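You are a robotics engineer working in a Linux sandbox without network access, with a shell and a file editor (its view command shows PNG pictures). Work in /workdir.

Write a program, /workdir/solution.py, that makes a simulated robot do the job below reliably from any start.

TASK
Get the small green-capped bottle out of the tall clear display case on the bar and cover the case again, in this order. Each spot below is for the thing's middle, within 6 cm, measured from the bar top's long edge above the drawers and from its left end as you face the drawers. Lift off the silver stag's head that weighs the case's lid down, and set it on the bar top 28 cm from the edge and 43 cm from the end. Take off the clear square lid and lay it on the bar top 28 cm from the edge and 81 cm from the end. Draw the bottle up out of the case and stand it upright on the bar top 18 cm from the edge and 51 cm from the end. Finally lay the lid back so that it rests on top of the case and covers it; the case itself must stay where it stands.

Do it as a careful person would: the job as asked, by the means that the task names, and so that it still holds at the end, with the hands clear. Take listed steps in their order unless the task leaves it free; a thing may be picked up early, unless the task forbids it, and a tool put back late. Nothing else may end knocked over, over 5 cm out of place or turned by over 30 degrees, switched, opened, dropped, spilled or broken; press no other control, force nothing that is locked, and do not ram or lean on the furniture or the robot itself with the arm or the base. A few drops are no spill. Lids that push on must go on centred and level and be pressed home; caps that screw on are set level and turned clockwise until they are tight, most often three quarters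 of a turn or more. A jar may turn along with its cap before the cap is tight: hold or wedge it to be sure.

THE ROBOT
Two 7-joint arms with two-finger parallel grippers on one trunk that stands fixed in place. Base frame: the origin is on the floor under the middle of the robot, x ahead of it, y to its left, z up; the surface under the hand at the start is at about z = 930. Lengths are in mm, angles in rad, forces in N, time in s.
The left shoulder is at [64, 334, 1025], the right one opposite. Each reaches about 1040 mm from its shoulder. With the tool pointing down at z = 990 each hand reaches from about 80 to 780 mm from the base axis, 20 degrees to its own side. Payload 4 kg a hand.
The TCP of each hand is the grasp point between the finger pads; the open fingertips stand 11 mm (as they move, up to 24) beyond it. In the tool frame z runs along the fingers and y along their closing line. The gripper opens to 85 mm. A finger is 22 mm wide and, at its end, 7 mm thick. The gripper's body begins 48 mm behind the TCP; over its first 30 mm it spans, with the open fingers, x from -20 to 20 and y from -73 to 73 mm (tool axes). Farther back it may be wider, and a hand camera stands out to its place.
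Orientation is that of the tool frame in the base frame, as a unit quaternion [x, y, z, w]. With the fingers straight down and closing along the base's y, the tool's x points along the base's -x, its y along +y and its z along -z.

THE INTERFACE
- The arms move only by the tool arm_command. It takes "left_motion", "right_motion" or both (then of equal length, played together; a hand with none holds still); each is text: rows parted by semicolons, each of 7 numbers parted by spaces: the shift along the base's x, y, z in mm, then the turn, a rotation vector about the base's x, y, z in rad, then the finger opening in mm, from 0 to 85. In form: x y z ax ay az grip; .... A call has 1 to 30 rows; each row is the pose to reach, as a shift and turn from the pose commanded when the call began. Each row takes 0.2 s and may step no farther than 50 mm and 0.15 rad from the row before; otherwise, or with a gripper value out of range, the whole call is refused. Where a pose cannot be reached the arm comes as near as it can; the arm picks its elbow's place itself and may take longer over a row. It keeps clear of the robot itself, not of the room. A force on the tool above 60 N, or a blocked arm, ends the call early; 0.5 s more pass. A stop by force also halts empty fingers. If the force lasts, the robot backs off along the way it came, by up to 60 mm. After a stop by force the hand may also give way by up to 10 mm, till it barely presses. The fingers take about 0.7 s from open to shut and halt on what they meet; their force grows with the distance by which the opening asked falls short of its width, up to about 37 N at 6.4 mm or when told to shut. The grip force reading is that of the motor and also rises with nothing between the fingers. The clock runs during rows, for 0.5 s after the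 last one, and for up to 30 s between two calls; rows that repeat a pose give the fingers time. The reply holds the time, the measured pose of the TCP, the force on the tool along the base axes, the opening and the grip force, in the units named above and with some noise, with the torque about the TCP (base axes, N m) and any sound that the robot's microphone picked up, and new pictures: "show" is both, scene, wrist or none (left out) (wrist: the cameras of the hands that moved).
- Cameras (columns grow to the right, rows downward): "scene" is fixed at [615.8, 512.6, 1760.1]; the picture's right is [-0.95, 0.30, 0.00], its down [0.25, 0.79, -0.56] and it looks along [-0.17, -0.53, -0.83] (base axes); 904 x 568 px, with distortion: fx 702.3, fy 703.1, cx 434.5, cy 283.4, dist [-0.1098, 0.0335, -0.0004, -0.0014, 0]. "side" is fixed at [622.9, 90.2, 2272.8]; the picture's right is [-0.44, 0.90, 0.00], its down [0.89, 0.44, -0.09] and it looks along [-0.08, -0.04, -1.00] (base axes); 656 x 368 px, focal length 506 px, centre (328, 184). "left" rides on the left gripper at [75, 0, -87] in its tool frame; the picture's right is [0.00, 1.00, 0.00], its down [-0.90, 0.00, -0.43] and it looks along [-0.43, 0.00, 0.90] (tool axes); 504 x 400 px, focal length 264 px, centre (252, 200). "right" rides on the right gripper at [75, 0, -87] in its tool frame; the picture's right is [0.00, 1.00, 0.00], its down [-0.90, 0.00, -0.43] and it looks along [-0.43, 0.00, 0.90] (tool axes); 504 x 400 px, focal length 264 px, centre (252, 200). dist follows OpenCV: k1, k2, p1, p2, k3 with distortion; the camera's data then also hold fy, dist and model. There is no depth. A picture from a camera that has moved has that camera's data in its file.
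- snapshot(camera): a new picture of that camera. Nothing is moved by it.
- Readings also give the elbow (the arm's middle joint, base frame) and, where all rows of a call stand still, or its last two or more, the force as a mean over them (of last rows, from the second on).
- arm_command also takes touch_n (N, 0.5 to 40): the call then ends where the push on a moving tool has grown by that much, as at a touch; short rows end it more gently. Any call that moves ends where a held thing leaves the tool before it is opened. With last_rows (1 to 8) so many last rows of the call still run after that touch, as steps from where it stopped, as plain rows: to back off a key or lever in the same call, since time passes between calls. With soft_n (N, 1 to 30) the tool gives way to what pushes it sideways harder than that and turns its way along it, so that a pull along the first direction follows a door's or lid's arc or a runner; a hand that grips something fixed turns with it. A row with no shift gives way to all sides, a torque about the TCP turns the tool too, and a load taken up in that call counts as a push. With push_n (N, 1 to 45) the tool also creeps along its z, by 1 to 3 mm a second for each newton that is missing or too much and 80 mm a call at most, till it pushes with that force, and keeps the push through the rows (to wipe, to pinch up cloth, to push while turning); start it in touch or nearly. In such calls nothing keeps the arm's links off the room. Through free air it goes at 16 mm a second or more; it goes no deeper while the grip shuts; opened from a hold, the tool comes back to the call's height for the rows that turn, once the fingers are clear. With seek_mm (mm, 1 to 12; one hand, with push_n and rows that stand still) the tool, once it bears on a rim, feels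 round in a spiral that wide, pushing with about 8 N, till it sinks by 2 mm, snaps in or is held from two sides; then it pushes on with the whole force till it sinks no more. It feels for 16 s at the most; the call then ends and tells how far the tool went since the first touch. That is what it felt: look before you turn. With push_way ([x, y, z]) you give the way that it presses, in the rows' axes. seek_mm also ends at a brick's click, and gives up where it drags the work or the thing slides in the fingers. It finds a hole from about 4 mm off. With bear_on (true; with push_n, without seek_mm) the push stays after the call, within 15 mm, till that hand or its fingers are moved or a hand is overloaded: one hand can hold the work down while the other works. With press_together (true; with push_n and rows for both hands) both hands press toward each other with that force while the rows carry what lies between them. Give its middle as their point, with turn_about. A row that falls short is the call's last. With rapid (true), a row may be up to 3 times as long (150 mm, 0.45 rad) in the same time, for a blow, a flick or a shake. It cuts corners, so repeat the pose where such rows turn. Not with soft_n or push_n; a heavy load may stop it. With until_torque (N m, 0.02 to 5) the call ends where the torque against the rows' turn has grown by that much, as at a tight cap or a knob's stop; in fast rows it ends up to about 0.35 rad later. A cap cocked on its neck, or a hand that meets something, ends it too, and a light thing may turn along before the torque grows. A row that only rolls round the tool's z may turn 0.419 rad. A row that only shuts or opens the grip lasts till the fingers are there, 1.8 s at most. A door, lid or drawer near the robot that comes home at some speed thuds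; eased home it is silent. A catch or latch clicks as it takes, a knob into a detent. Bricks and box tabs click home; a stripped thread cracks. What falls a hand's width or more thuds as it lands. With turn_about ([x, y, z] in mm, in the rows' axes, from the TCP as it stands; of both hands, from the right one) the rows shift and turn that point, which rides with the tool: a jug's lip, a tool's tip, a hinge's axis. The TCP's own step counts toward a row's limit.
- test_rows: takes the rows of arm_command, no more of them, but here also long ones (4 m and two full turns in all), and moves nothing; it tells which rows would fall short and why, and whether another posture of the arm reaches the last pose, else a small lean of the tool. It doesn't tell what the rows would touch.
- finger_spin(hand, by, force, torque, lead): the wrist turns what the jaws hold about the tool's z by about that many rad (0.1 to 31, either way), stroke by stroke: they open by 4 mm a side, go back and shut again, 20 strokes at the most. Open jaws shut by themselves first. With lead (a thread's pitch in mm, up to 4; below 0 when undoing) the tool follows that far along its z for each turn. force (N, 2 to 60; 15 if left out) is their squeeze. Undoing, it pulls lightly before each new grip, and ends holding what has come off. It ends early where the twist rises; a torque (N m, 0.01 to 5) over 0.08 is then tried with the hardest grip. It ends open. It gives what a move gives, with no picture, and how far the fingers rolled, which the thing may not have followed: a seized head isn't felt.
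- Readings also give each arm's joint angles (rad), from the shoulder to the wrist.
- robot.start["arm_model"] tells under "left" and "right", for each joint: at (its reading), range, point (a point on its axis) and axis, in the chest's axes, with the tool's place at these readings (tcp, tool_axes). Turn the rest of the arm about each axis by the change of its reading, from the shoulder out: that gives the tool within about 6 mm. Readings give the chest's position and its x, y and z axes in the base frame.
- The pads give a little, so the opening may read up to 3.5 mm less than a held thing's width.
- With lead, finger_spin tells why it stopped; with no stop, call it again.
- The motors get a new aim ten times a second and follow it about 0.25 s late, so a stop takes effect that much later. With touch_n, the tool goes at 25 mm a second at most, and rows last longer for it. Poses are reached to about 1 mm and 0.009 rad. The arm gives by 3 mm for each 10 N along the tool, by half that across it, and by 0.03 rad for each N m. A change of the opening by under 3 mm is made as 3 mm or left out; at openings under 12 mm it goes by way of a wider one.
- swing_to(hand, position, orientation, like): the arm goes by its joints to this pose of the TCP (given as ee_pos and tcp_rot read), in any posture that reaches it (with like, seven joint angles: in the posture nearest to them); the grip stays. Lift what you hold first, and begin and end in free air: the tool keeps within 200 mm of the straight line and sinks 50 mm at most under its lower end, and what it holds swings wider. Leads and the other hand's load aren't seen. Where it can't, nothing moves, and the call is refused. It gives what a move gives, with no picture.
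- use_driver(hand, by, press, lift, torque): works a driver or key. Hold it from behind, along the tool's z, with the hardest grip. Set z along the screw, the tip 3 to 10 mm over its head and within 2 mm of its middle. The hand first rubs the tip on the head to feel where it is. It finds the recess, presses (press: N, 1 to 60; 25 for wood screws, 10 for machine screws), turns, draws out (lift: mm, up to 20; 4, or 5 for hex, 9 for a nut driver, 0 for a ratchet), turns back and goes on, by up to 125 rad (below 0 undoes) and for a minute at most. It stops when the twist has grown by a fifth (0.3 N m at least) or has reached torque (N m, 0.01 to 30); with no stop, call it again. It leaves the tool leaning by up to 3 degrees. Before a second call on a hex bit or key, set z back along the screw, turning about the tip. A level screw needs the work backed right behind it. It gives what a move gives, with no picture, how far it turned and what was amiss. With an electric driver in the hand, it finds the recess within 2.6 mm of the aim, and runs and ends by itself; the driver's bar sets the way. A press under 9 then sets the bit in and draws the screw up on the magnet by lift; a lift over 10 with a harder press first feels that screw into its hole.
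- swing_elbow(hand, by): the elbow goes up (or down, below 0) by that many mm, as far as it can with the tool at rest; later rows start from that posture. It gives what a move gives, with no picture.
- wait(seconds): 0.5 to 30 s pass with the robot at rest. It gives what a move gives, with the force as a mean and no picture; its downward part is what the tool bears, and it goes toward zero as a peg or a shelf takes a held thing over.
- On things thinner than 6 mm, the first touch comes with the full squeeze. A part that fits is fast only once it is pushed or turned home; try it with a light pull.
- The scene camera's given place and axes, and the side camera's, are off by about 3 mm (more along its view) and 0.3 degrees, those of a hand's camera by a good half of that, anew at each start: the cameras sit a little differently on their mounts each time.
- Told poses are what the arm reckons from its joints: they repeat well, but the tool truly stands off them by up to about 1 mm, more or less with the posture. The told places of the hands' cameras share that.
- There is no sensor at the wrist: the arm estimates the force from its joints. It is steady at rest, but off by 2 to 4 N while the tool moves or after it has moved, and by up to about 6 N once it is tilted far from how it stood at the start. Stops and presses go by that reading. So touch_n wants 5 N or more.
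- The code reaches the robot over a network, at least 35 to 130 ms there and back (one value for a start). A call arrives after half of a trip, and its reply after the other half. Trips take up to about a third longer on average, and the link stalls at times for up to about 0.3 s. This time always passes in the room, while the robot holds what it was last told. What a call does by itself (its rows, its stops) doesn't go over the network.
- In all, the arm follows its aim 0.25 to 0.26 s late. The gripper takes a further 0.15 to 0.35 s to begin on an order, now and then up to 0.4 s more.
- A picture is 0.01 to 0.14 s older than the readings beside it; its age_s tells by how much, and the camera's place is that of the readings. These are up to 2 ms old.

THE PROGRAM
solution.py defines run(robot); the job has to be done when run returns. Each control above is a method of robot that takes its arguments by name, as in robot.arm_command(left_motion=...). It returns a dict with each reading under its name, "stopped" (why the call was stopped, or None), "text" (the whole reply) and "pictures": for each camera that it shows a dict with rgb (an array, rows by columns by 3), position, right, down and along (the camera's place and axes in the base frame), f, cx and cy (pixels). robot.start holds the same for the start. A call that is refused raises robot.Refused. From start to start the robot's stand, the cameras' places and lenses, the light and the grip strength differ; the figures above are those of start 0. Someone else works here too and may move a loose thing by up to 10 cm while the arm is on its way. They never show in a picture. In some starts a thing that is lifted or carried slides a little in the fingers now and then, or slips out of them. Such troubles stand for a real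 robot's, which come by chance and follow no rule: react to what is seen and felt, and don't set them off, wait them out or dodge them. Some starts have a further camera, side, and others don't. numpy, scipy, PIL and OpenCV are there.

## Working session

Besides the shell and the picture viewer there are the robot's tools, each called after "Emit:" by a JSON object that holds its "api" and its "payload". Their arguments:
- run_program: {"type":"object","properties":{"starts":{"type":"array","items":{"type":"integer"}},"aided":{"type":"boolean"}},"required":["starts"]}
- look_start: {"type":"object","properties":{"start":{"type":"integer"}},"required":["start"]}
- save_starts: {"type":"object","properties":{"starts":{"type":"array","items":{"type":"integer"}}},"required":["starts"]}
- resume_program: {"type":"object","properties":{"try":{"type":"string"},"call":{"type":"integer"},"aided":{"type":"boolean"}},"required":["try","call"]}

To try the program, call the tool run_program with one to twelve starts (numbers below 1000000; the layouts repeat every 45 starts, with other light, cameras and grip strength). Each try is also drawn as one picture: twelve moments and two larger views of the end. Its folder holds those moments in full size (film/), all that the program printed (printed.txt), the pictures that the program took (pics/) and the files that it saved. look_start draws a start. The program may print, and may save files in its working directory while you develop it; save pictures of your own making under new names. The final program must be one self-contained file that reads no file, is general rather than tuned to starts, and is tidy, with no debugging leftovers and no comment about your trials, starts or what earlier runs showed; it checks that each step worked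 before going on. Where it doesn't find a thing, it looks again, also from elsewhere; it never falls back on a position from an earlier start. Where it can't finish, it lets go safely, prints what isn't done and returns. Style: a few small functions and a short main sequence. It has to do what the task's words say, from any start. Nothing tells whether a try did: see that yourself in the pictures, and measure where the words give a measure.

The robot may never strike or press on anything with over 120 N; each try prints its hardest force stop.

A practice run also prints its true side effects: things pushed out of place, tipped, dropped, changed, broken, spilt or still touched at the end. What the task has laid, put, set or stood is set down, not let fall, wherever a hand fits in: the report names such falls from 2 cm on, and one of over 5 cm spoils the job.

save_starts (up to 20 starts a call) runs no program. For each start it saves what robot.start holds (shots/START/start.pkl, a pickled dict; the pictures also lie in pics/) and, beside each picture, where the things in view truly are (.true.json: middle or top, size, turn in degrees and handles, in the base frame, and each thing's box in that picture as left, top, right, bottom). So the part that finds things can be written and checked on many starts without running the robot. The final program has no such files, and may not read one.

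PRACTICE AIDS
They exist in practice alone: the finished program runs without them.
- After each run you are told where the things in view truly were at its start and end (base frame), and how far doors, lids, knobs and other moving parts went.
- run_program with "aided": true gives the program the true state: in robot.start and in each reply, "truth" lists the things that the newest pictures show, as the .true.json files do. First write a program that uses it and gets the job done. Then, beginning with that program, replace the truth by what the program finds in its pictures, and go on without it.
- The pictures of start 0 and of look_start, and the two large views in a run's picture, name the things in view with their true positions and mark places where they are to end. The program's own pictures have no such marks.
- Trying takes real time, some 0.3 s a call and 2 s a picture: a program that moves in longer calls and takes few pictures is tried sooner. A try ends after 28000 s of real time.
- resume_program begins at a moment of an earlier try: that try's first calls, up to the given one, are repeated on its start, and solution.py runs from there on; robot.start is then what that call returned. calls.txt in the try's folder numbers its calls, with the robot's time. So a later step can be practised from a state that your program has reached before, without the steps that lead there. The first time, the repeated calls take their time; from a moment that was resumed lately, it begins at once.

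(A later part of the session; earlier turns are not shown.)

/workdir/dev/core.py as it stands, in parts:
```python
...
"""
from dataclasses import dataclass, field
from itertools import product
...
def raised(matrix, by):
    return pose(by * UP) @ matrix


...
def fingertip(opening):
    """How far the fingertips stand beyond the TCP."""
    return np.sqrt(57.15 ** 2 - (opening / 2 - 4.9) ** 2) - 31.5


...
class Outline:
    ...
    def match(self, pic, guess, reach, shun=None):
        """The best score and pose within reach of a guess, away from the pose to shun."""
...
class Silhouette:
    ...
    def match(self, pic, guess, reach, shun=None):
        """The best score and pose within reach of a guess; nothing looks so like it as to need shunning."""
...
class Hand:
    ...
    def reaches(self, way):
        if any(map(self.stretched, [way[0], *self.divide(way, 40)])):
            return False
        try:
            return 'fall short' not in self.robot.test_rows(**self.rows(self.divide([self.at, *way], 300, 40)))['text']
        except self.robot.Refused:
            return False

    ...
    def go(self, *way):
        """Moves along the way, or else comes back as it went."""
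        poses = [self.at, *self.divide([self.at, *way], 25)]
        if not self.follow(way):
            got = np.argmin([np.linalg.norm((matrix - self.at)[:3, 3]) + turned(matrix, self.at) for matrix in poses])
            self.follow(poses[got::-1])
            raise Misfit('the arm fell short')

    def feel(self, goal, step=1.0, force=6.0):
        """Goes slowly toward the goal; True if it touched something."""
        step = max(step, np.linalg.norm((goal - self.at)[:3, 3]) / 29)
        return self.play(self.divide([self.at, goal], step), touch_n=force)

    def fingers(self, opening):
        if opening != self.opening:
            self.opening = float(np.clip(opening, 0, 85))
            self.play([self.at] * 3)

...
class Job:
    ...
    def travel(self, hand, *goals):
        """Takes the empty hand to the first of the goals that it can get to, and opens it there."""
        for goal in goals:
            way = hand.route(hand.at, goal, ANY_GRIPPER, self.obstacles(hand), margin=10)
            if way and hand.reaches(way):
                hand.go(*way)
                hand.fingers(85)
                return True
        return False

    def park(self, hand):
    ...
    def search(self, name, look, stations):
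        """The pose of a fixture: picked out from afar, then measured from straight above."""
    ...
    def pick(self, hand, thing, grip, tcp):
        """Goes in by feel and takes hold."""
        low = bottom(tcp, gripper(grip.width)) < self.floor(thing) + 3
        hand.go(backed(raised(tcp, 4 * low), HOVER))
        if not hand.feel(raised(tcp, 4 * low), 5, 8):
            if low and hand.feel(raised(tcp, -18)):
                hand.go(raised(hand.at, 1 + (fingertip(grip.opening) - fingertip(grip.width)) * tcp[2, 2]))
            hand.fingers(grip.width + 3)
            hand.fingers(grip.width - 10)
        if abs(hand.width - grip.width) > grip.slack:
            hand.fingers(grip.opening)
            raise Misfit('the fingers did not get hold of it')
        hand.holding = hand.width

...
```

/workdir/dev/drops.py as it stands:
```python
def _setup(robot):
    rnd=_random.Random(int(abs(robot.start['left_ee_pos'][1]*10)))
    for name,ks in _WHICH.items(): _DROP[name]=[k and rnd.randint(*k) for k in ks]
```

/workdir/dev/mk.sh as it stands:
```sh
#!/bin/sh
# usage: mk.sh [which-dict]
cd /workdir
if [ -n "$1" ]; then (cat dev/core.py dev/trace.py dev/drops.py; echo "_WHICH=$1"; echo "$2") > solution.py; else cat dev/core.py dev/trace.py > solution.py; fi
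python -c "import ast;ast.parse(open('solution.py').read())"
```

View /workdir/runs/047_start36/film.png

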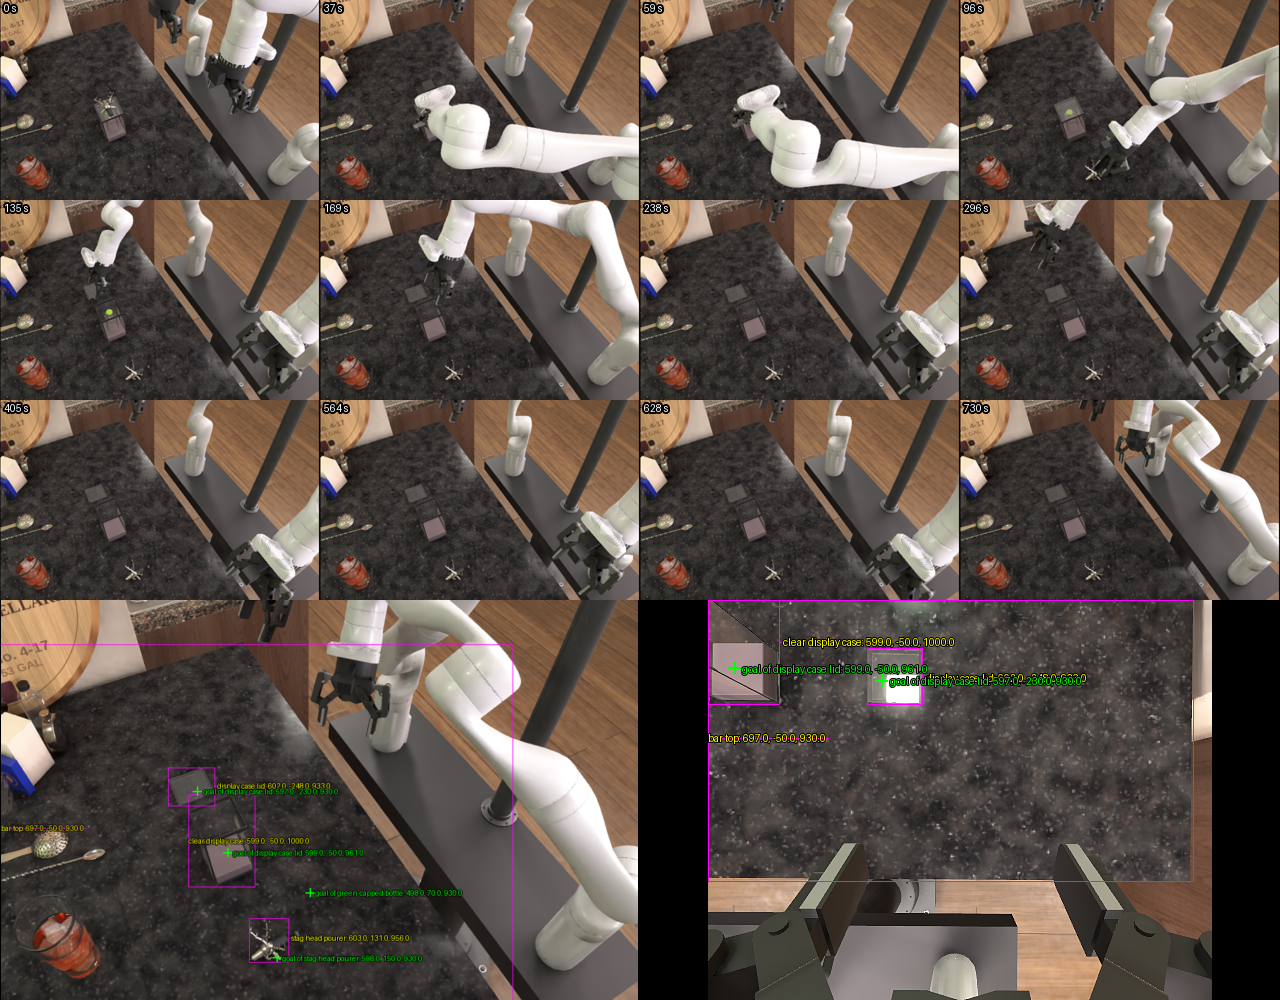

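```bash
cd /workdir && awk '$1>655 && $1<704' runs/047_start36/log.txt | cut -c1-260 | head -50
```

```text
 660.0    r [ 366.5 -439.7 1143.8] f [ 0.7 -0.4 -0.1] w 84.8 gf 0.1  
 660.0    pic 126 call 510
 660.0      match n96 r135 z930 rest z20 -> 0.55 [ 502.4 -346.3] y16.9 (1.2s)
 660.0   notice bottle False [ 824.3 -498.1  930. ] y0.1 look 0 | true [353.  46.  19.] y87 t91
 664.1    r [ 365.3 -240.1 1143. ] f [-0.8 -3.2 -1.3] w 84.8 gf 0.0  
 664.1    pic 127 call 513
 664.1      match n96 r135 z930 rest z20 -> 0.61 [ 317.9 -146.8] y158.1 (1.2s)
 664.1   notice bottle True [ 317.9 -146.8  930. ] y158.1 look 1 | true [353.  46.  19.] y87 t91
 667.2    r [ 400.5 -340.8 1190.9] f [ 0.7  0.  -1.2] w 84.8 gf 0.0  
 667.2    test: left hand would fall short: row 3, 4 (row 3: the arm would meet the other arm; short by 166.0 mm and 0.087 rad; no clear posture reaches the last pose from here; it does 
 674.8    l [ 258.4 -114.3 1024.4] f [ 5.1  1.2 -0.2] w 85.2 gf 0.0  left hand out of reach, approached as far as the arm can: row 15 (row 15: the arm would meet the other arm; short by 36. 
 680.1    l [ 400.   340.6 1190.4] f [ 2.1 -2.2 -1.8] w 85.2 gf 0.0  
 680.1 !! find bottle Misfit('the arm fell short')
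 680.1 find bottle
 683.6    l [ 571.4  -51.  1135.6] f [ 1.4  1.1 -0.2] w 85.2 gf 0.1  
 683.6    pic 128 call 522
 683.6      match n48 r30 z930 rest z0 -> 0.99 [599.5 -51.2] y0.3 (0.0s)
 683.6   notice bottle False [ 317.9 -146.8  930. ] y158.1 look 1 | true [353.  46.  19.] y87 t91
 683.6    test: left hand would fall short: row 3, 4 (row 3: the arm would meet the other arm; short by 108.0 mm and 0.0 rad; no clear posture reaches the last pose from here; it does wi
 683.6    test: left hand would fall short: row 3, 4 (row 3: the arm would meet the other arm; short by 148.0 mm and 0.122 rad; no clear posture reaches the last pose from here; it does 
 690.1    l [ 296.6 -167.3 1038.7] f [2.2 0.6 1.3] w 85.2 gf 0.2  
 690.1    pic 129 call 527
 690.1      match n96 r40 z930 rest z20 -> 0.57 [ 273.5 -181.8] y-78.9 (0.2s)
 690.1   notice bottle False [ 317.9 -146.8  930. ] y158.1 look 1 | true [353.  46.  19.] y87 t91
 690.1    test: left hand would fall short: row 2, 3, 4 (row 2: the arm would meet the other arm; short by 61.0 mm and 0.401 rad; no clear posture reaches the last pose from here; it doe
 690.1    test: left hand would fall short: row 2, 3, 4 (row 2: the arm would meet the other arm; short by 62.0 mm and 0.419 rad; no clear posture reaches the last pose from here)
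 690.1    test: left hand would fall short: row 2, 3, 4, 5 (row 2: the arm would meet the other arm; short by 42.0 mm and 0.541 rad; another posture of the arm reaches the last pose)
 690.1    test: left hand would fall short: row 2, 3, 4, 5 (row 2: the arm would meet the other arm; short by 46.0 mm and 0.541 rad; another posture of the arm reaches the last pose)
 690.1    test: left hand would fall short: row 2, 3, 4 (row 2: the arm would meet the other arm; short by 95.0 mm and 0.401 rad; no clear posture reaches the last pose from here; it doe
 690.1    test: left hand would fall short: row 2, 3, 4 (row 2: the arm would meet the other arm; short by 96.0 mm and 0.419 rad; no clear posture reaches the last pose from here)
 690.1    test: left hand would fall short: row 2, 3, 4, 5 (row 2: the arm would meet the other arm; short by 65.0 mm and 0.541 rad; another posture of the arm reaches the last pose)
 690.1    test: left hand would fall short: row 2, 3, 4, 5 (row 2: the arm would meet the other arm; short by 68.0 mm and 0.541 rad; no clear posture reaches the last pose from here; it 
 690.1    test: left hand would fall short: row 2, 3, 4 (row 2: the arm would meet the other arm; short by 223.0 mm and 0.332 rad; another posture of the arm reaches the last pose)
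 692.3    l [ 297.  -167.1 1038.9] f [2.2 0.5 1.3] w 85.2 gf 0.0  left hand out of reach, approached as far as the arm can: row 1 (row 1: the arm would meet the other arm; short by 25.0  
 693.1    l [ 296.9 -167.1 1038.9] f [2.3 0.5 1.2] w 85.2 gf 0.1  
 693.1 !! find bottle Misfit('the arm fell short')
 693.1 find bottle
 696.0    l [ 570.4  -51.1 1135.7] f [ 1.1  0.  -0.8] w 85.2 gf 0.0  
 696.0    pic 130 call 541
 696.0      match n48 r30 z930 rest z0 -> 0.99 [599.1 -50.9] y0.3 (0.0s)
 696.0   notice bottle False [ 317.9 -146.8  930. ] y158.1 look 1 | true [353.  46.  19.] y87 t91
 696.0    test: left hand would fall short: row 3, 4 (row 3: the arm would meet the other arm; short by 108.0 mm and 0.0 rad; no clear posture reaches the last pose from here; it does wi
 696.0    test: left hand would fall short: row 3, 4 (row 3: the arm would meet the other arm; short by 156.0 mm and 0.122 rad; no clear posture reaches the last pose from here; it does 
 699.1    l [ 296.8 -167.9 1038.4] f [1.5 0.4 0.4] w 85.2 gf 0.0  
 699.1    pic 131 call 546
 699.1      match n96 r40 z930 rest z20 -> 0.52 [ 276.5 -180.6] y-73.8 (0.2s)
 699.1   notice bottle False [ 317.9 -146.8  930. ] y158.1 look 1 | true [353.  46.  19.] y87 t91
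 699.1    test: left hand would fall short: row 2, 3, 4 (row 2: the arm would meet the other arm; short by 61.0 mm and 0.384 rad; no clear posture reaches the last pose from here; it doe
 699.1    test: left hand would fall short: row 2, 3, 4 (row 2: the arm would meet the other arm; short by 63.0 mm and 0.419 rad; no clear posture reaches the last pose from here)
 699.1    test: left hand would fall short: row 2, 3, 4, 5 (row 2: the arm would meet the other arm; short by 32.0 mm and 0.384 rad; another posture of the arm reaches the last pose)
```

```bash
cd /workdir && grep -n "the way is not clear" -B16 runs/047_start38/log.txt | grep -v "match\|test:" | cut -c1-180 | head -36
```

```text
50-  56.4   notice stag's head True [ 660.4   23.6 1073. ] y2.8 look 0 | true [ 660.   25. 1099.] y2 t1
51-  56.4 plan stag's head
52-  56.4   -> left grip 0 [ 658.8   55.6 1100.8  -87.2   45.    -0. ] to [649.2 215.3 957.8 -87.2  45.    0. ] goal tilt 0
53-  56.4 hover stag's head
54-  60.2    l [ 649.9   69.2 1169.4] f [-2.1  1.   3.6] w 28.1 gf 0.0  | [ 660.   25. 1099.] y2 t1
55-  61.6    l [ 657.4   91.2 1135.5] f [-0.3 -0.3  1.5] w 28.1 gf 0.1  | [ 660.   25. 1099.] y2 t1
56-  61.6    pic 7 call 43
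58-  61.6   notice stag's head True [ 660.5   22.8 1073. ] y2.8 look 0 | true [ 660.   25. 1099.] y2 t1
59-  61.6 pick stag's head
60-  64.0    l [ 657.7   90.3 1140.3] f [-0.2  0.6  0.6] w 28.1 gf 0.2  | [ 660.   25. 1099.] y2 t1
61-  66.8    l [ 658.6   54.4 1104.8] f [-1.1  0.9  1.6] w 27.6 gf 0.0  | [ 660.   25. 1099.] y2 t1
62-  72.0    l [ 658.9   56.2 1086.7] f [-0.4  2.1  6.7] w 28.1 gf 0.8  | [ 660.   22. 1099.] y3 t1
63-  73.6    l [ 657.5   55.5 1086.3] f [-2.   3.1  7.3] w 19.2 gf 0.5  | [ 661.   21. 1099.] y6 t1
64-  75.4    l [ 658.9   56.1 1085.7] f [-2.1  1.7  6.1] w 15.6 gf 26.4  | [ 661.   20. 1100.] y5 t2
65-  75.4 place stag's head
66:  75.4 !! place stag's head Misfit('the way is not clear')
--
78-  82.4 plan stag's head
79-  82.4   -> left grip 2 [ 658.    54.  1094.7  -85.2   62.    -0. ] to [647.7 219.7 951.7 -85.2  62.    0. ] goal tilt 0
80-  82.4 hover stag's head
81-  86.2    l [ 649.8   70.  1169.5] f [-0.3 -0.9 -0.1] w 28.1 gf 0.0  | [ 660.   19. 1099.] y5 t1
82-  87.6    l [ 654.1   98.  1118. ] f [-0.7  0.   1.4] w 28.1 gf 0.1  | [ 660.   19. 1099.] y5 t1
83-  87.6    pic 9 call 60
86-  87.6   notice stag's head True [ 660.9   16.4 1073. ] y4.8 look 0 | true [ 660.   19. 1099.] y5 t1
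87-  87.6 pick stag's head
88-  90.0    l [ 654.3   96.3 1122.2] f [0.4 0.3 0.3] w 28.1 gf 0.1  | [ 660.   19. 1099.] y5 t1
89-  92.6    l [ 658.2   52.7 1098.6] f [-0.1  1.1  1.3] w 28.1 gf 0.1  | [ 660.   19. 1099.] y5 t1
90-  97.6    l [ 657.7   53.4 1078.1] f [-0.7  1.7  4.1] w 28.3 gf 0.1  | [ 659.   14. 1099.] y6 t1
91-  99.3    l [ 658.1   53.  1076.9] f [-1.2  1.7  1.6] w 19.2 gf 0.3  | [ 660.   12. 1099.] y6 t1
92- 101.3    l [ 658.1   53.  1077.1] f [-0.7  1.   1.7] w 14.3 gf 29.6  | [ 661.   12. 1099.] y4 t1
93- 101.3 place stag's head
94: 101.3 !! place stag's head Misfit('the way is not clear')
```

```bash
cd /workdir && python - <<'E'
import glob,re,collections
out=collections.defaultdict(list)
for f in sorted(glob.glob('runs/04[3-7]_*/log.txt')):
    L=open(f).read().split('\n')
    g=None
    for i,l in enumerate(L):
        m=re.search(r'-> (\w+) grip (\d+)',l)
        if m: g=int(m.group(2))
        m=re.match(r' *[\d.]+ pick (.*)',l)
        if m:
            for k in L[i+1:i+5]:
                r=re.search(r'stopped in row (\d+)',k)
                if r: out[m.group(1)].append((g,int(r.group(1)))); break
for n,v in out.items():
    d=collections.defaultdict(list)
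    for g,r in v: d[g].append(r)
    print(n,{g:(len(r),min(r),max(r)) for g,r in sorted(d.items())})
E
```

```text
stag's head {0: (86, 7, 20), 1: (6, 12, 17), 2: (4, 15, 16), 3: (4, 14, 17), 28: (2, 13, 16), 30: (2, 15, 16)}
bottle {72: (1, 12, 12), 76: (1, 4, 4)}
lid {0: (11, 12, 17), 1: (3, 13, 15), 5: (1, 13, 13)}
```

```bash
cd /workdir && cp dev/core.py dev/core_v5.py && python - <<'E'
s=open('dev/core.py').read()
a='''            if low and hand.feel(raised(tcp, -18)):
                hand.go(raised(hand.at, 1 + (fingertip(grip.opening) - fingertip(grip.width)) * tcp[2, 2]))
'''
b='''            if low:    # the fingertips come down as they shut: from the surface, rise by that much
                rise = 1 + (fingertip(grip.opening) - fingertip(grip.width)) * tcp[2, 2]
                hand.go(raised(hand.at, rise) if hand.feel(raised(tcp, -18)) else tcp)
'''
assert a in s; s=s.replace(a,b)
a='''            if way and hand.reaches(way):
                hand.go(*way)
                hand.fingers(85)
                return True
'''
b='''            if way and hand.reaches(way):
                with suppress(Misfit):
                    hand.go(*way)
                    hand.fingers(85)
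                    return True
'''
assert a in s; s=s.replace(a,b)
s=s.replace('from dataclasses import','from contextlib import suppress\nfrom dataclasses import')
open('dev/core.py','w').write(s)
E
python - <<'E'
# argument order: hand.at must be read after the touch
import ast
print('conditional expression evaluates its test first:', [x for x in [(lambda L: ((L.append('body') or L) if (L.append('test') or True) else 0))([])]])
E
dev/mk.sh "{\"stag's head\":[(3,3)]}"
```

```text
conditional expression evaluates its test first: [['test', 'body']]
```

Emit:
{"api": "run_program", "payload": {"starts": [35,38], "aided": true}}

```text
start 35: the program ran to its end; ended at 197 s after 133 calls; force stops 0; side effects: none; picture: runs/048_start35/film.png
truly, at the start (base frame, mm): stag head pourer middle [602.0, -1.0, 1099.0], turned 0.0 degrees; bar top top [697.0, 0.0, 930.0], turned -90.0 degrees; display case lid middle [600.0, 0.0, 1070.0], turned 0.0 degrees; clear display case middle [600.0, 0.0, 1000.0], turned 0.0 degrees
truly, at the end (base frame, mm): stag head pourer middle [601.0, 182.0, 956.0], turned 9.0 degrees; bar top top [697.0, 0.0, 930.0], turned -90.0 degrees; display case lid middle [600.0, 0.0, 1070.0], turned 0.0 degrees; green-capped bottle middle [502.0, 103.0, 976.0], turned -90.0 degrees; clear display case middle [600.0, 0.0, 1000.0], turned 0.0 degrees; green bottle cap middle [502.0, 103.0, 1023.0], turned -90.0 degrees
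truly, parts that move: top left bar cupboard drawer slides from 0 (shut) to 455 (open) mm: 0 at the start, 0 to 0 on the way, 0 at the end; right bar cupboard drawer slides from 0 (shut) to 455 (open) mm: 0 at the start, 0 to 0 on the way, 0 at the end; second left bar cupboard drawer slides from 0 (shut) to 455 (open) mm: 0 at the start, 0 to 0 on the way, 0 at the end; gift box lid turns from 0 (shut) to 170 (open) degrees: -0 at the start, -0 to -0 on the way, -0 at the end
stag's head: DEV DROP at row 3
  found stag's head look 0 [ 604.   25. 1099.] y10 t1
t=197 calls 133 tests 31 pics 22

start 38: the program ran to its end; ended at 211 s after 147 calls; force stops 0; side effects: none; picture: runs/048_start38/film.png
truly, at the start (base frame, mm): stag head pourer middle [652.0, -1.0, 1099.0], turned 0.0 degrees; bar top top [747.0, 0.0, 930.0], turned -90.0 degrees; display case lid middle [650.0, 0.0, 1070.0], turned 0.0 degrees; clear display case middle [650.0, 0.0, 1000.0], turned 0.0 degrees
truly, at the end (base frame, mm): stag head pourer middle [652.0, 183.0, 956.0], turned 0.0 degrees; bar top top [747.0, 0.0, 930.0], turned -90.0 degrees; display case lid middle [650.0, 0.0, 1070.0], turned 0.0 degrees; green-capped bottle middle [553.0, 104.0, 976.0], turned -90.0 degrees; clear display case middle [650.0, 0.0, 1000.0], turned 0.0 degrees; green bottle cap middle [553.0, 104.0, 1023.0], turned -90.0 degrees
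truly, parts that move: top left bar cupboard drawer slides from 0 (shut) to 455 (open) mm: 0 at the start, 0 to 0 on the way, 0 at the end; second left bar cupboard drawer slides from 0 (shut) to 455 (open) mm: 0 at the start, 0 to 0 on the way, 0 at the end; atomiser button slides from 0 (shut) to 4 (open) mm: -0 at the start, -0 to -0 on the way, -0 at the end; right bar cupboard drawer slides from 0 (shut) to 455 (open) mm: 0 at the start, 0 to 0 on the way, 0 at the end; gift box lid turns from 0 (shut) to 170 (open) degrees: -0 at the start, -0 to -0 on the way, -0 at the end
stag's head: DEV DROP at row 3
  found stag's head look 0 [ 655.   27. 1099.] y1 t1
stag's head: it is not where it was
  found stag's head look 0 [ 655.   27. 1099.] y1 t1
t=211 calls 147 tests 34 pics 25
```

```bash
cd /workdir && cp dev/core.py solution.py && awk 'length>120' solution.py | wc -l && python -m pyflakes solution.py 2>&1 | head; md5sum solution.py
```

```text
0
python3.13: No module named pyflakes
2358da3a2386293bd802bdf31e53f538  solution.py
```

Emit:
{"api": "run_program", "payload": {"starts": [300,301,302,303,304,305,306,307,308,309,310,311]}}

```text
start 300: the program ran to its end; ended at 215 s after 148 calls; force stops 0; side effects: none; picture: runs/049_start300/film.png
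truly, at the start (base frame, mm): stag head pourer middle [652.0, 49.0, 1099.0], turned 0.0 degrees; bar top top [748.0, 50.0, 930.0], turned -90.0 degrees; display case lid middle [650.0, 50.0, 1070.0], turned 0.0 degrees; clear display case middle [650.0, 50.0, 1000.0], turned 0.0 degrees
truly, at the end (base frame, mm): stag head pourer middle [652.0, 230.0, 956.0], turned 1.0 degrees; bar top top [748.0, 50.0, 930.0], turned -90.0 degrees; display case lid middle [651.0, 51.0, 1070.0], turned -90.0 degrees; green-capped bottle middle [550.0, 151.0, 976.0], turned -90.0 degrees; clear display case middle [650.0, 50.0, 1000.0], turned 0.0 degrees; green bottle cap middle [550.0, 151.0, 1023.0], turned -90.0 degrees
truly, parts that move: top left bar cupboard drawer slides from 0 (shut) to 455 (open) mm: 0 at the start, 0 to 0 on the way, 0 at the end; second left bar cupboard drawer slides from 0 (shut) to 455 (open) mm: 0 at the start, 0 to 0 on the way, 0 at the end; gift box lid turns from 0 (shut) to 170 (open) degrees: -0 at the start, -0 to -0 on the way, -0 at the end
lid: it slipped out of the fingers

start 301: the program ran to its end; ended at 164 s after 112 calls; force stops 0; side effects: none; picture: runs/049_start301/film.png
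truly, at the start (base frame, mm): stag head pourer middle [602.0, -1.0, 1099.0], turned 0.0 degrees; bar top top [697.0, 0.0, 930.0], turned -90.0 degrees; display case lid middle [600.0, 0.0, 1070.0], turned 0.0 degrees; clear display case middle [600.0, 0.0, 1000.0], turned 0.0 degrees
truly, at the end (base frame, mm): stag head pourer middle [605.0, 183.0, 956.0], turned -1.0 degrees; bar top top [697.0, 0.0, 930.0], turned -90.0 degrees; display case lid middle [600.0, 0.0, 1070.0], turned -1.0 degrees; green-capped bottle middle [505.0, 102.0, 976.0], turned -90.0 degrees; clear display case middle [600.0, 0.0, 1000.0], turned 0.0 degrees; green bottle cap middle [505.0, 102.0, 1023.0], turned -90.0 degrees
truly, parts that move: top left bar cupboard drawer slides from 0 (shut) to 455 (open) mm: 0 at the start, 0 to 0 on the way, 0 at the end; right bar cupboard drawer slides from 0 (shut) to 455 (open) mm: 0 at the start, 0 to 0 on the way, 0 at the end; second left bar cupboard drawer slides from 0 (shut) to 455 (open) mm: 0 at the start, 0 to 0 on the way, 0 at the end; gift box lid turns from 0 (shut) to 170 (open) degrees: -0 at the start, -0 to -0 on the way, -0 at the end

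start 302: the program ran to its end; ended at 213 s after 139 calls; force stops 0; side effects: none; picture: runs/049_start302/film.png
truly, at the start (base frame, mm): stag head pourer middle [602.0, -51.0, 1099.0], turned 0.0 degrees; bar top top [697.0, -50.0, 930.0], turned -90.0 degrees; display case lid middle [600.0, -50.0, 1070.0], turned 0.0 degrees; clear display case middle [600.0, -50.0, 1000.0], turned 0.0 degrees
truly, at the end (base frame, mm): stag head pourer middle [602.0, 130.0, 956.0], turned 1.0 degrees; bar top top [697.0, -50.0, 930.0], turned -90.0 degrees; display case lid middle [600.0, -49.0, 1070.0], turned 0.0 degrees; green-capped bottle middle [504.0, 52.0, 976.0], turned -90.0 degrees; clear display case middle [601.0, -50.0, 1000.0], turned 0.0 degrees; green bottle cap middle [504.0, 52.0, 1023.0], turned -90.0 degrees
truly, parts that move: second left bar cupboard drawer slides from 0 (shut) to 455 (open) mm: 0 at the start, 0 to 0 on the way, 0 at the end; atomiser button slides from 0 (shut) to 4 (open) mm: -0 at the start, -0 to -0 on the way, -0 at the end
stag's head: it slipped out of the fingers

start 303: the program ran to its end; ended at 181 s after 115 calls; force stops 0; side effects: none; picture: runs/049_start303/film.png
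truly, at the start (base frame, mm): stag head pourer middle [552.0, -1.0, 1099.0], turned 0.0 degrees; bar top top [647.0, 0.0, 930.0], turned -90.0 degrees; display case lid middle [550.0, 0.0, 1070.0], turned 0.0 degrees; clear display case middle [550.0, 0.0, 1000.0], turned 0.0 degrees
truly, at the end (base frame, mm): stag head pourer middle [554.0, 182.0, 956.0], turned 0.0 degrees; bar top top [647.0, 0.0, 930.0], turned -90.0 degrees; display case lid middle [551.0, 0.0, 1070.0], turned 0.0 degrees; green-capped bottle middle [453.0, 101.0, 976.0], turned -91.0 degrees; clear display case middle [550.0, 0.0, 1000.0], turned 1.0 degrees; green bottle cap middle [453.0, 101.0, 1023.0], turned -91.0 degrees

start 304: the program ran to its end; ended at 189 s after 115 calls; force stops 0; side effects: none; picture: runs/049_start304/film.png
truly, at the start (base frame, mm): stag head pourer middle [652.0, -1.0, 1099.0], turned 0.0 degrees; bar top top [747.0, 0.0, 930.0], turned -90.0 degrees; display case lid middle [650.0, 0.0, 1070.0], turned 0.0 degrees; clear display case middle [650.0, 0.0, 1000.0], turned 0.0 degrees
truly, at the end (base frame, mm): stag head pourer middle [651.0, 179.0, 956.0], turned 1.0 degrees; bar top top [747.0, 0.0, 930.0], turned -90.0 degrees; display case lid middle [649.0, 2.0, 1070.0], turned 0.0 degrees; green-capped bottle middle [549.0, 102.0, 976.0], turned -90.0 degrees; clear display case middle [650.0, 1.0, 1000.0], turned 0.0 degrees; green bottle cap middle [549.0, 102.0, 1023.0], turned -90.0 degrees
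truly, parts that move: top left bar cupboard drawer slides from 0 (shut) to 455 (open) mm: 0 at the start, 0 to 0 on the way, 0 at the end; second left bar cupboard drawer slides from 0 (shut) to 455 (open) mm: 0 at the start, 0 to 0 on the way, 0 at the end; gift box lid turns from 0 (shut) to 170 (open) degrees: -0 at the start, -0 to -0 on the way, -0 at the end

start 305: the program ran to its end; ended at 214 s after 144 calls; force stops 0; side effects: none; picture: runs/049_start305/film.png
truly, at the start (base frame, mm): stag head pourer middle [602.0, -1.0, 1099.0], turned 0.0 degrees; bar top top [697.0, 0.0, 930.0], turned -90.0 degrees; display case lid middle [600.0, 0.0, 1070.0], turned 0.0 degrees; clear display case middle [600.0, 0.0, 1000.0], turned 0.0 degrees
truly, at the end (base frame, mm): stag head pourer middle [598.0, 181.0, 956.0], turned -2.0 degrees; bar top top [697.0, 0.0, 930.0], turned -90.0 degrees; display case lid middle [598.0, 0.0, 1070.0], turned 2.0 degrees; green-capped bottle middle [497.0, 103.0, 976.0], turned -90.0 degrees; clear display case middle [599.0, 0.0, 1000.0], turned 2.0 degrees; green bottle cap middle [497.0, 103.0, 1023.0], turned -90.0 degrees
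truly, parts that move: top left bar cupboard drawer slides from 0 (shut) to 455 (open) mm: 0 at the start, 0 to 0 on the way, 0 at the end; right bar cupboard drawer slides from 0 (shut) to 455 (open) mm: 0 at the start, 0 to 0 on the way, 0 at the end; second left bar cupboard drawer slides from 0 (shut) to 455 (open) mm: 0 at the start, 0 to 0 on the way, 0 at the end; gift box lid turns from 0 (shut) to 170 (open) degrees: -0 at the start, -0 to -0 on the way, -0 at the end
bottle: it slipped out of the fingers
lid: it is not where it was

start 306: the program ran to its end; ended at 164 s after 118 calls; force stops 0; side effects: none; picture: runs/049_start306/film.png
truly, at the start (base frame, mm): stag head pourer middle [602.0, -51.0, 1099.0], turned 0.0 degrees; bar top top [697.0, -50.0, 930.0], turned -90.0 degrees; display case lid middle [600.0, -50.0, 1070.0], turned 0.0 degrees; clear display case middle [600.0, -50.0, 1000.0], turned 0.0 degrees
truly, at the end (base frame, mm): stag head pourer middle [600.0, 131.0, 956.0], turned -2.0 degrees; bar top top [697.0, -50.0, 930.0], turned -90.0 degrees; display case lid middle [600.0, -50.0, 1070.0], turned 1.0 degrees; green-capped bottle middle [499.0, 49.0, 976.0], turned -90.0 degrees; clear display case middle [600.0, -50.0, 1000.0], turned 0.0 degrees; green bottle cap middle [499.0, 49.0, 1023.0], turned -90.0 degrees
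truly, parts that move: right bar cupboard drawer slides from 0 (shut) to 455 (open) mm: 0 at the start, 0 to 0 on the way, 0 at the end; top left bar cupboard drawer slides from 0 (shut) to 455 (open) mm: 0 at the start, 0 to 0 on the way, 0 at the end; second left bar cupboard drawer slides from 0 (shut) to 455 (open) mm: 0 at the start, 0 to 0 on the way, 0 at the end; gift box lid turns from 0 (shut) to 170 (open) degrees: -0 at the start, -0 to -0 on the way, -0 at the end

start 307: the program ran to its end; ended at 249 s after 165 calls; force stops 0; side effects: none; picture: runs/049_start307/film.png
truly, at the start (base frame, mm): stag head pourer middle [552.0, -1.0, 1099.0], turned 0.0 degrees; bar top top [647.0, 0.0, 930.0], turned -90.0 degrees; display case lid middle [550.0, 0.0, 1070.0], turned 0.0 degrees; clear display case middle [550.0, 0.0, 1000.0], turned 0.0 degrees
truly, at the end (base frame, mm): stag head pourer middle [551.0, 180.0, 956.0], turned 13.0 degrees; bar top top [647.0, 0.0, 930.0], turned -90.0 degrees; display case lid middle [550.0, 0.0, 1070.0], turned 1.0 degrees; green-capped bottle middle [451.0, 101.0, 976.0], turned -90.0 degrees; clear display case middle [550.0, 0.0, 1000.0], turned 0.0 degrees; green bottle cap middle [451.0, 101.0, 1023.0], turned -90.0 degrees; hip flask cap middle [772.0, -443.0, 1022.0], turned -102.0 degrees; round hip flask middle [772.0, -443.0, 977.0], turned -102.0 degrees
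truly, parts that move: gift box lid turns from 0 (shut) to 170 (open) degrees: -0 at the start, -0 to -0 on the way, -0 at the end
stag's head: it slipped out of the fingers
stag's head: it slipped out of the fingers

start 308: the program ran to its end; ended at 210 s after 135 calls; force stops 0; side effects: none; picture: runs/049_start308/film.png
truly, at the start (base frame, mm): stag head pourer middle [652.0, -1.0, 1099.0], turned 0.0 degrees; bar top top [747.0, 0.0, 930.0], turned -90.0 degrees; display case lid middle [650.0, 0.0, 1070.0], turned 0.0 degrees; clear display case middle [650.0, 0.0, 1000.0], turned 0.0 degrees
truly, at the end (base frame, mm): stag head pourer middle [655.0, 183.0, 956.0], turned 86.0 degrees; bar top top [747.0, 0.0, 930.0], turned -90.0 degrees; display case lid middle [648.0, 1.0, 1070.0], turned 2.0 degrees; green-capped bottle middle [554.0, 102.0, 976.0], turned -90.0 degrees; clear display case middle [649.0, 2.0, 1000.0], turned 2.0 degrees; green bottle cap middle [554.0, 102.0, 1023.0], turned -90.0 degrees
truly, parts that move: top left bar cupboard drawer slides from 0 (shut) to 455 (open) mm: 0 at the start, 0 to 0 on the way, 0 at the end; second left bar cupboard drawer slides from 0 (shut) to 455 (open) mm: 0 at the start, 0 to 0 on the way, 0 at the end; atomiser button slides from 0 (shut) to 4 (open) mm: -0 at the start, -0 to -0 on the way, -0 at the end; gift box lid turns from 0 (shut) to 170 (open) degrees: -0 at the start, -0 to -0 on the way, -0 at the end
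stag's head: it slipped out of the fingers

start 309: the program ran to its end; ended at 161 s after 114 calls; force stops 0; side effects: none; picture: runs/049_start309/film.png
truly, at the start (base frame, mm): stag head pourer middle [602.0, -51.0, 1099.0], turned 0.0 degrees; bar top top [697.0, -50.0, 930.0], turned -90.0 degrees; display case lid middle [600.0, -50.0, 1070.0], turned 0.0 degrees; clear display case middle [600.0, -50.0, 1000.0], turned 0.0 degrees
truly, at the end (base frame, mm): stag head pourer middle [602.0, 133.0, 956.0], turned -2.0 degrees; bar top top [697.0, -50.0, 930.0], turned -90.0 degrees; display case lid middle [600.0, -50.0, 1070.0], turned 0.0 degrees; green-capped bottle middle [503.0, 53.0, 976.0], turned -90.0 degrees; clear display case middle [600.0, -50.0, 1000.0], turned 0.0 degrees; green bottle cap middle [503.0, 53.0, 1023.0], turned -90.0 degrees
truly, parts that move: right bar cupboard drawer slides from 0 (shut) to 455 (open) mm: 0 at the start, 0 to 0 on the way, 0 at the end; top left bar cupboard drawer slides from 0 (shut) to 455 (open) mm: 0 at the start, 0 to 0 on the way, 0 at the end; second left bar cupboard drawer slides from 0 (shut) to 455 (open) mm: 0 at the start, 0 to 0 on the way, 0 at the end; gift box lid turns from 0 (shut) to 170 (open) degrees: -0 at the start, -0 to -0 on the way, -0 at the end

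start 310: the program ran to its end; ended at 168 s after 116 calls; force stops 0; side effects: none; picture: runs/049_start310/film.png
truly, at the start (base frame, mm): stag head pourer middle [552.0, -1.0, 1099.0], turned 0.0 degrees; bar top top [647.0, 0.0, 930.0], turned -90.0 degrees; display case lid middle [550.0, 0.0, 1070.0], turned 0.0 degrees; clear display case middle [550.0, 0.0, 1000.0], turned 0.0 degrees
truly, at the end (base frame, mm): stag head pourer middle [552.0, 179.0, 956.0], turned 2.0 degrees; bar top top [647.0, 0.0, 930.0], turned -90.0 degrees; display case lid middle [550.0, -1.0, 1070.0], turned 0.0 degrees; green-capped bottle middle [450.0, 101.0, 976.0], turned -90.0 degrees; clear display case middle [550.0, -1.0, 1000.0], turned 0.0 degrees; green bottle cap middle [450.0, 101.0, 1023.0], turned -90.0 degrees; round hip flask middle [772.0, -443.0, 977.0], turned -102.0 degrees

start 311: the program ran to its end; ended at 180 s after 113 calls; force stops 0; side effects: none; picture: runs/049_start311/film.png
truly, at the start (base frame, mm): stag head pourer middle [652.0, -1.0, 1099.0], turned 0.0 degrees; bar top top [747.0, 0.0, 930.0], turned -90.0 degrees; display case lid middle [650.0, 0.0, 1070.0], turned 0.0 degrees; clear display case middle [650.0, 0.0, 1000.0], turned 0.0 degrees
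truly, at the end (base frame, mm): stag head pourer middle [651.0, 180.0, 956.0], turned -2.0 degrees; bar top top [747.0, 0.0, 930.0], turned -90.0 degrees; display case lid middle [650.0, 2.0, 1070.0], turned 0.0 degrees; green-capped bottle middle [552.0, 102.0, 976.0], turned -90.0 degrees; clear display case middle [651.0, 1.0, 1000.0], turned 0.0 degrees; green bottle cap middle [552.0, 102.0, 1023.0], turned -90.0 degrees
truly, parts that move: top left bar cupboard drawer slides from 0 (shut) to 455 (open) mm: 0 at the start, 0 to 0 on the way, 0 at the end; second left bar cupboard drawer slides from 0 (shut) to 455 (open) mm: 0 at the start, 0 to 0 on the way, 0 at the end
```

View /workdir/runs/049_start305/film.png

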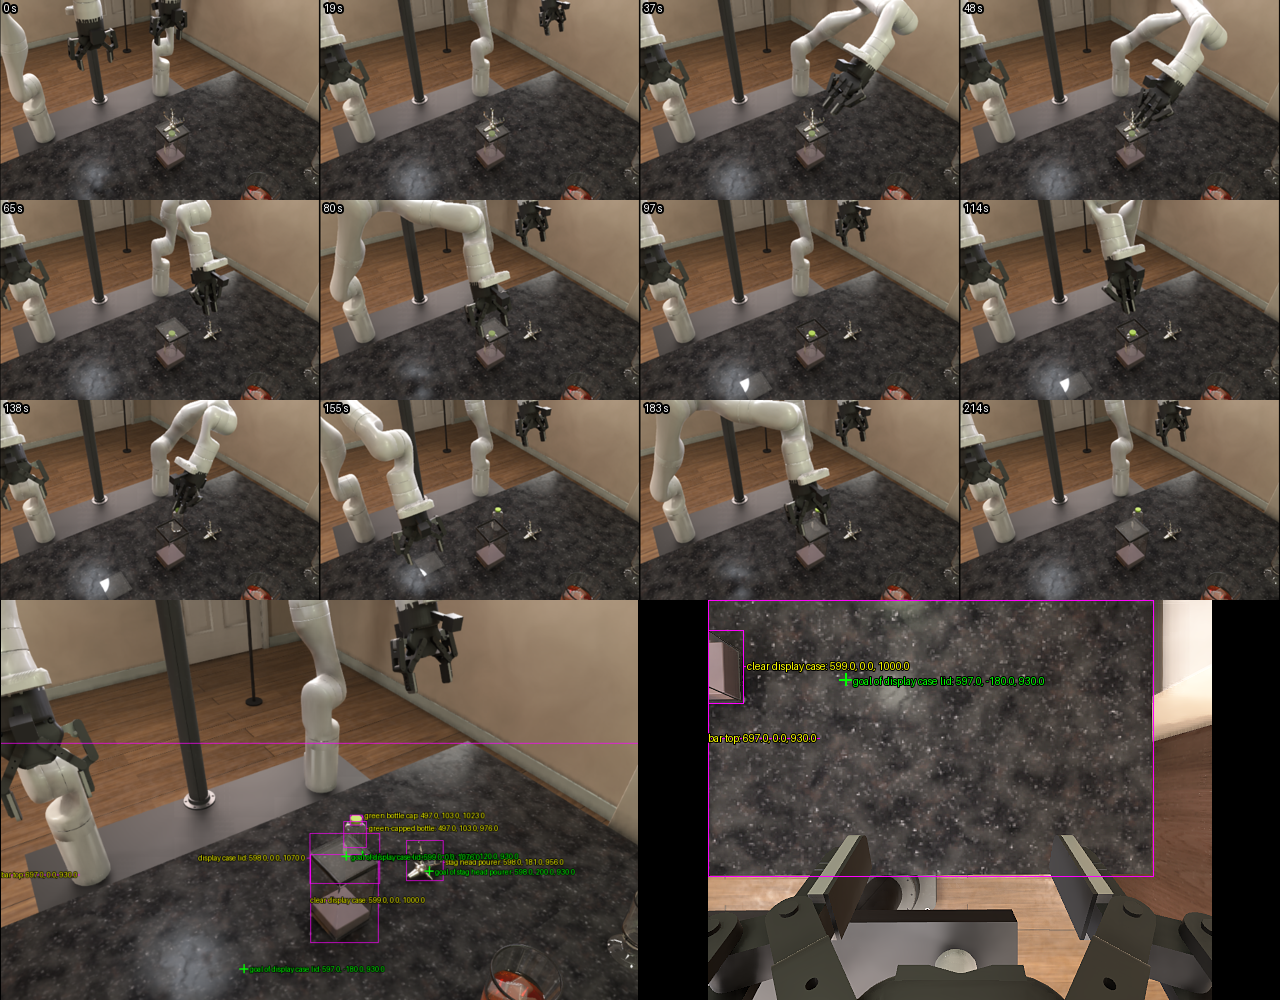

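View /workdir/runs/049_start307/film.png

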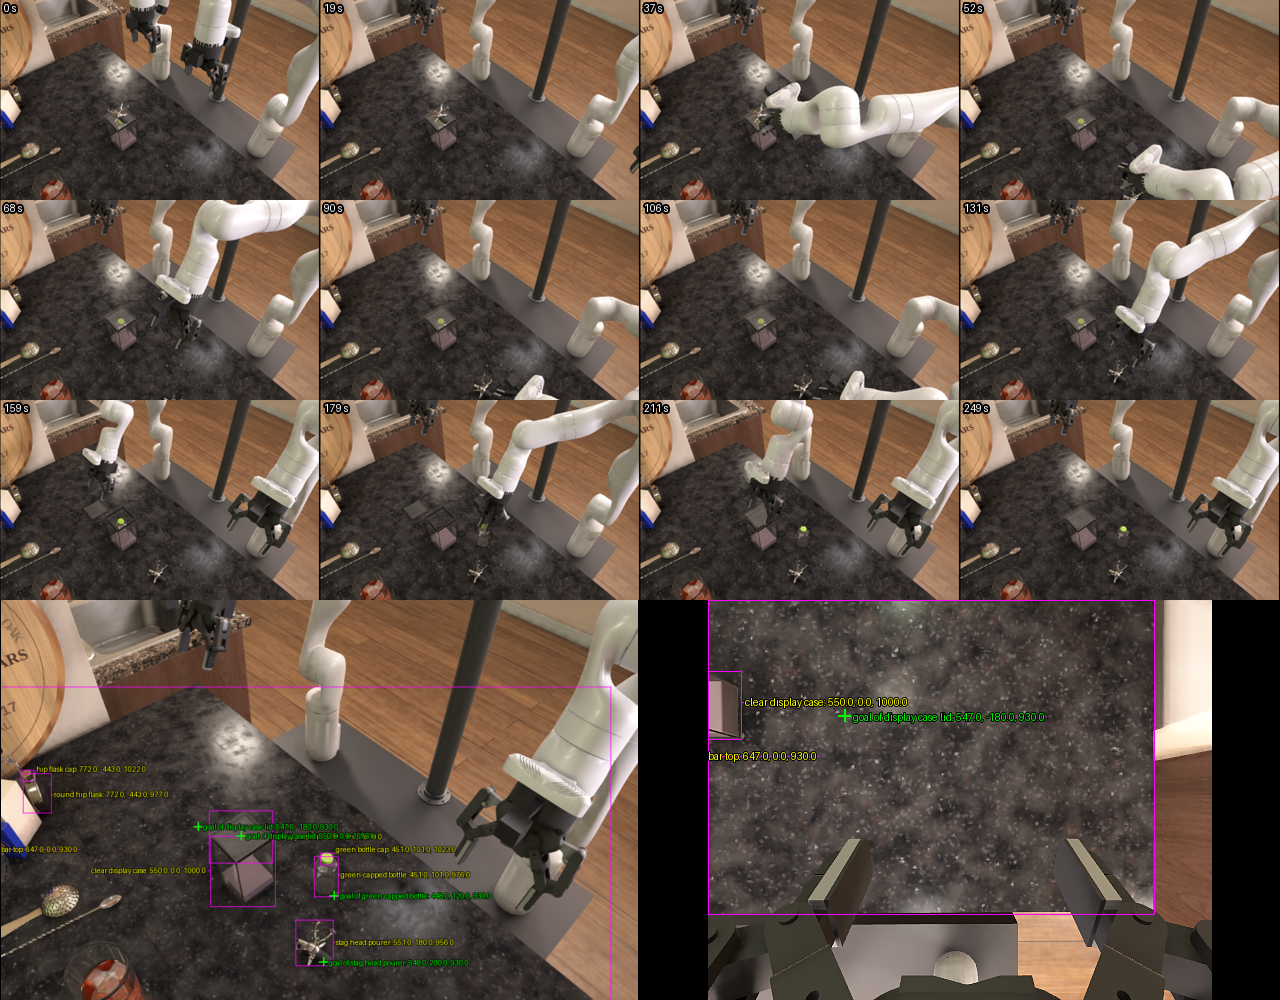

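```bash
cd /workdir && ls runs/049_start307 runs/049_start307/film | head -40; md5sum solution.py dev/core.py
```

```text
runs/049_start307:
calls.txt
film
film.png
pics
printed.txt
solution.py

runs/049_start307/film:
00_0s.png
01_19s.png
02_37s.png
03_52s.png
04_68s.png
05_90s.png
06_106s.png
07_131s.png
08_159s.png
09_179s.png
10_211s.png
11_249s.png
2358da3a2386293bd802bdf31e53f538  solution.py
2358da3a2386293bd802bdf31e53f538  dev/core.py
```

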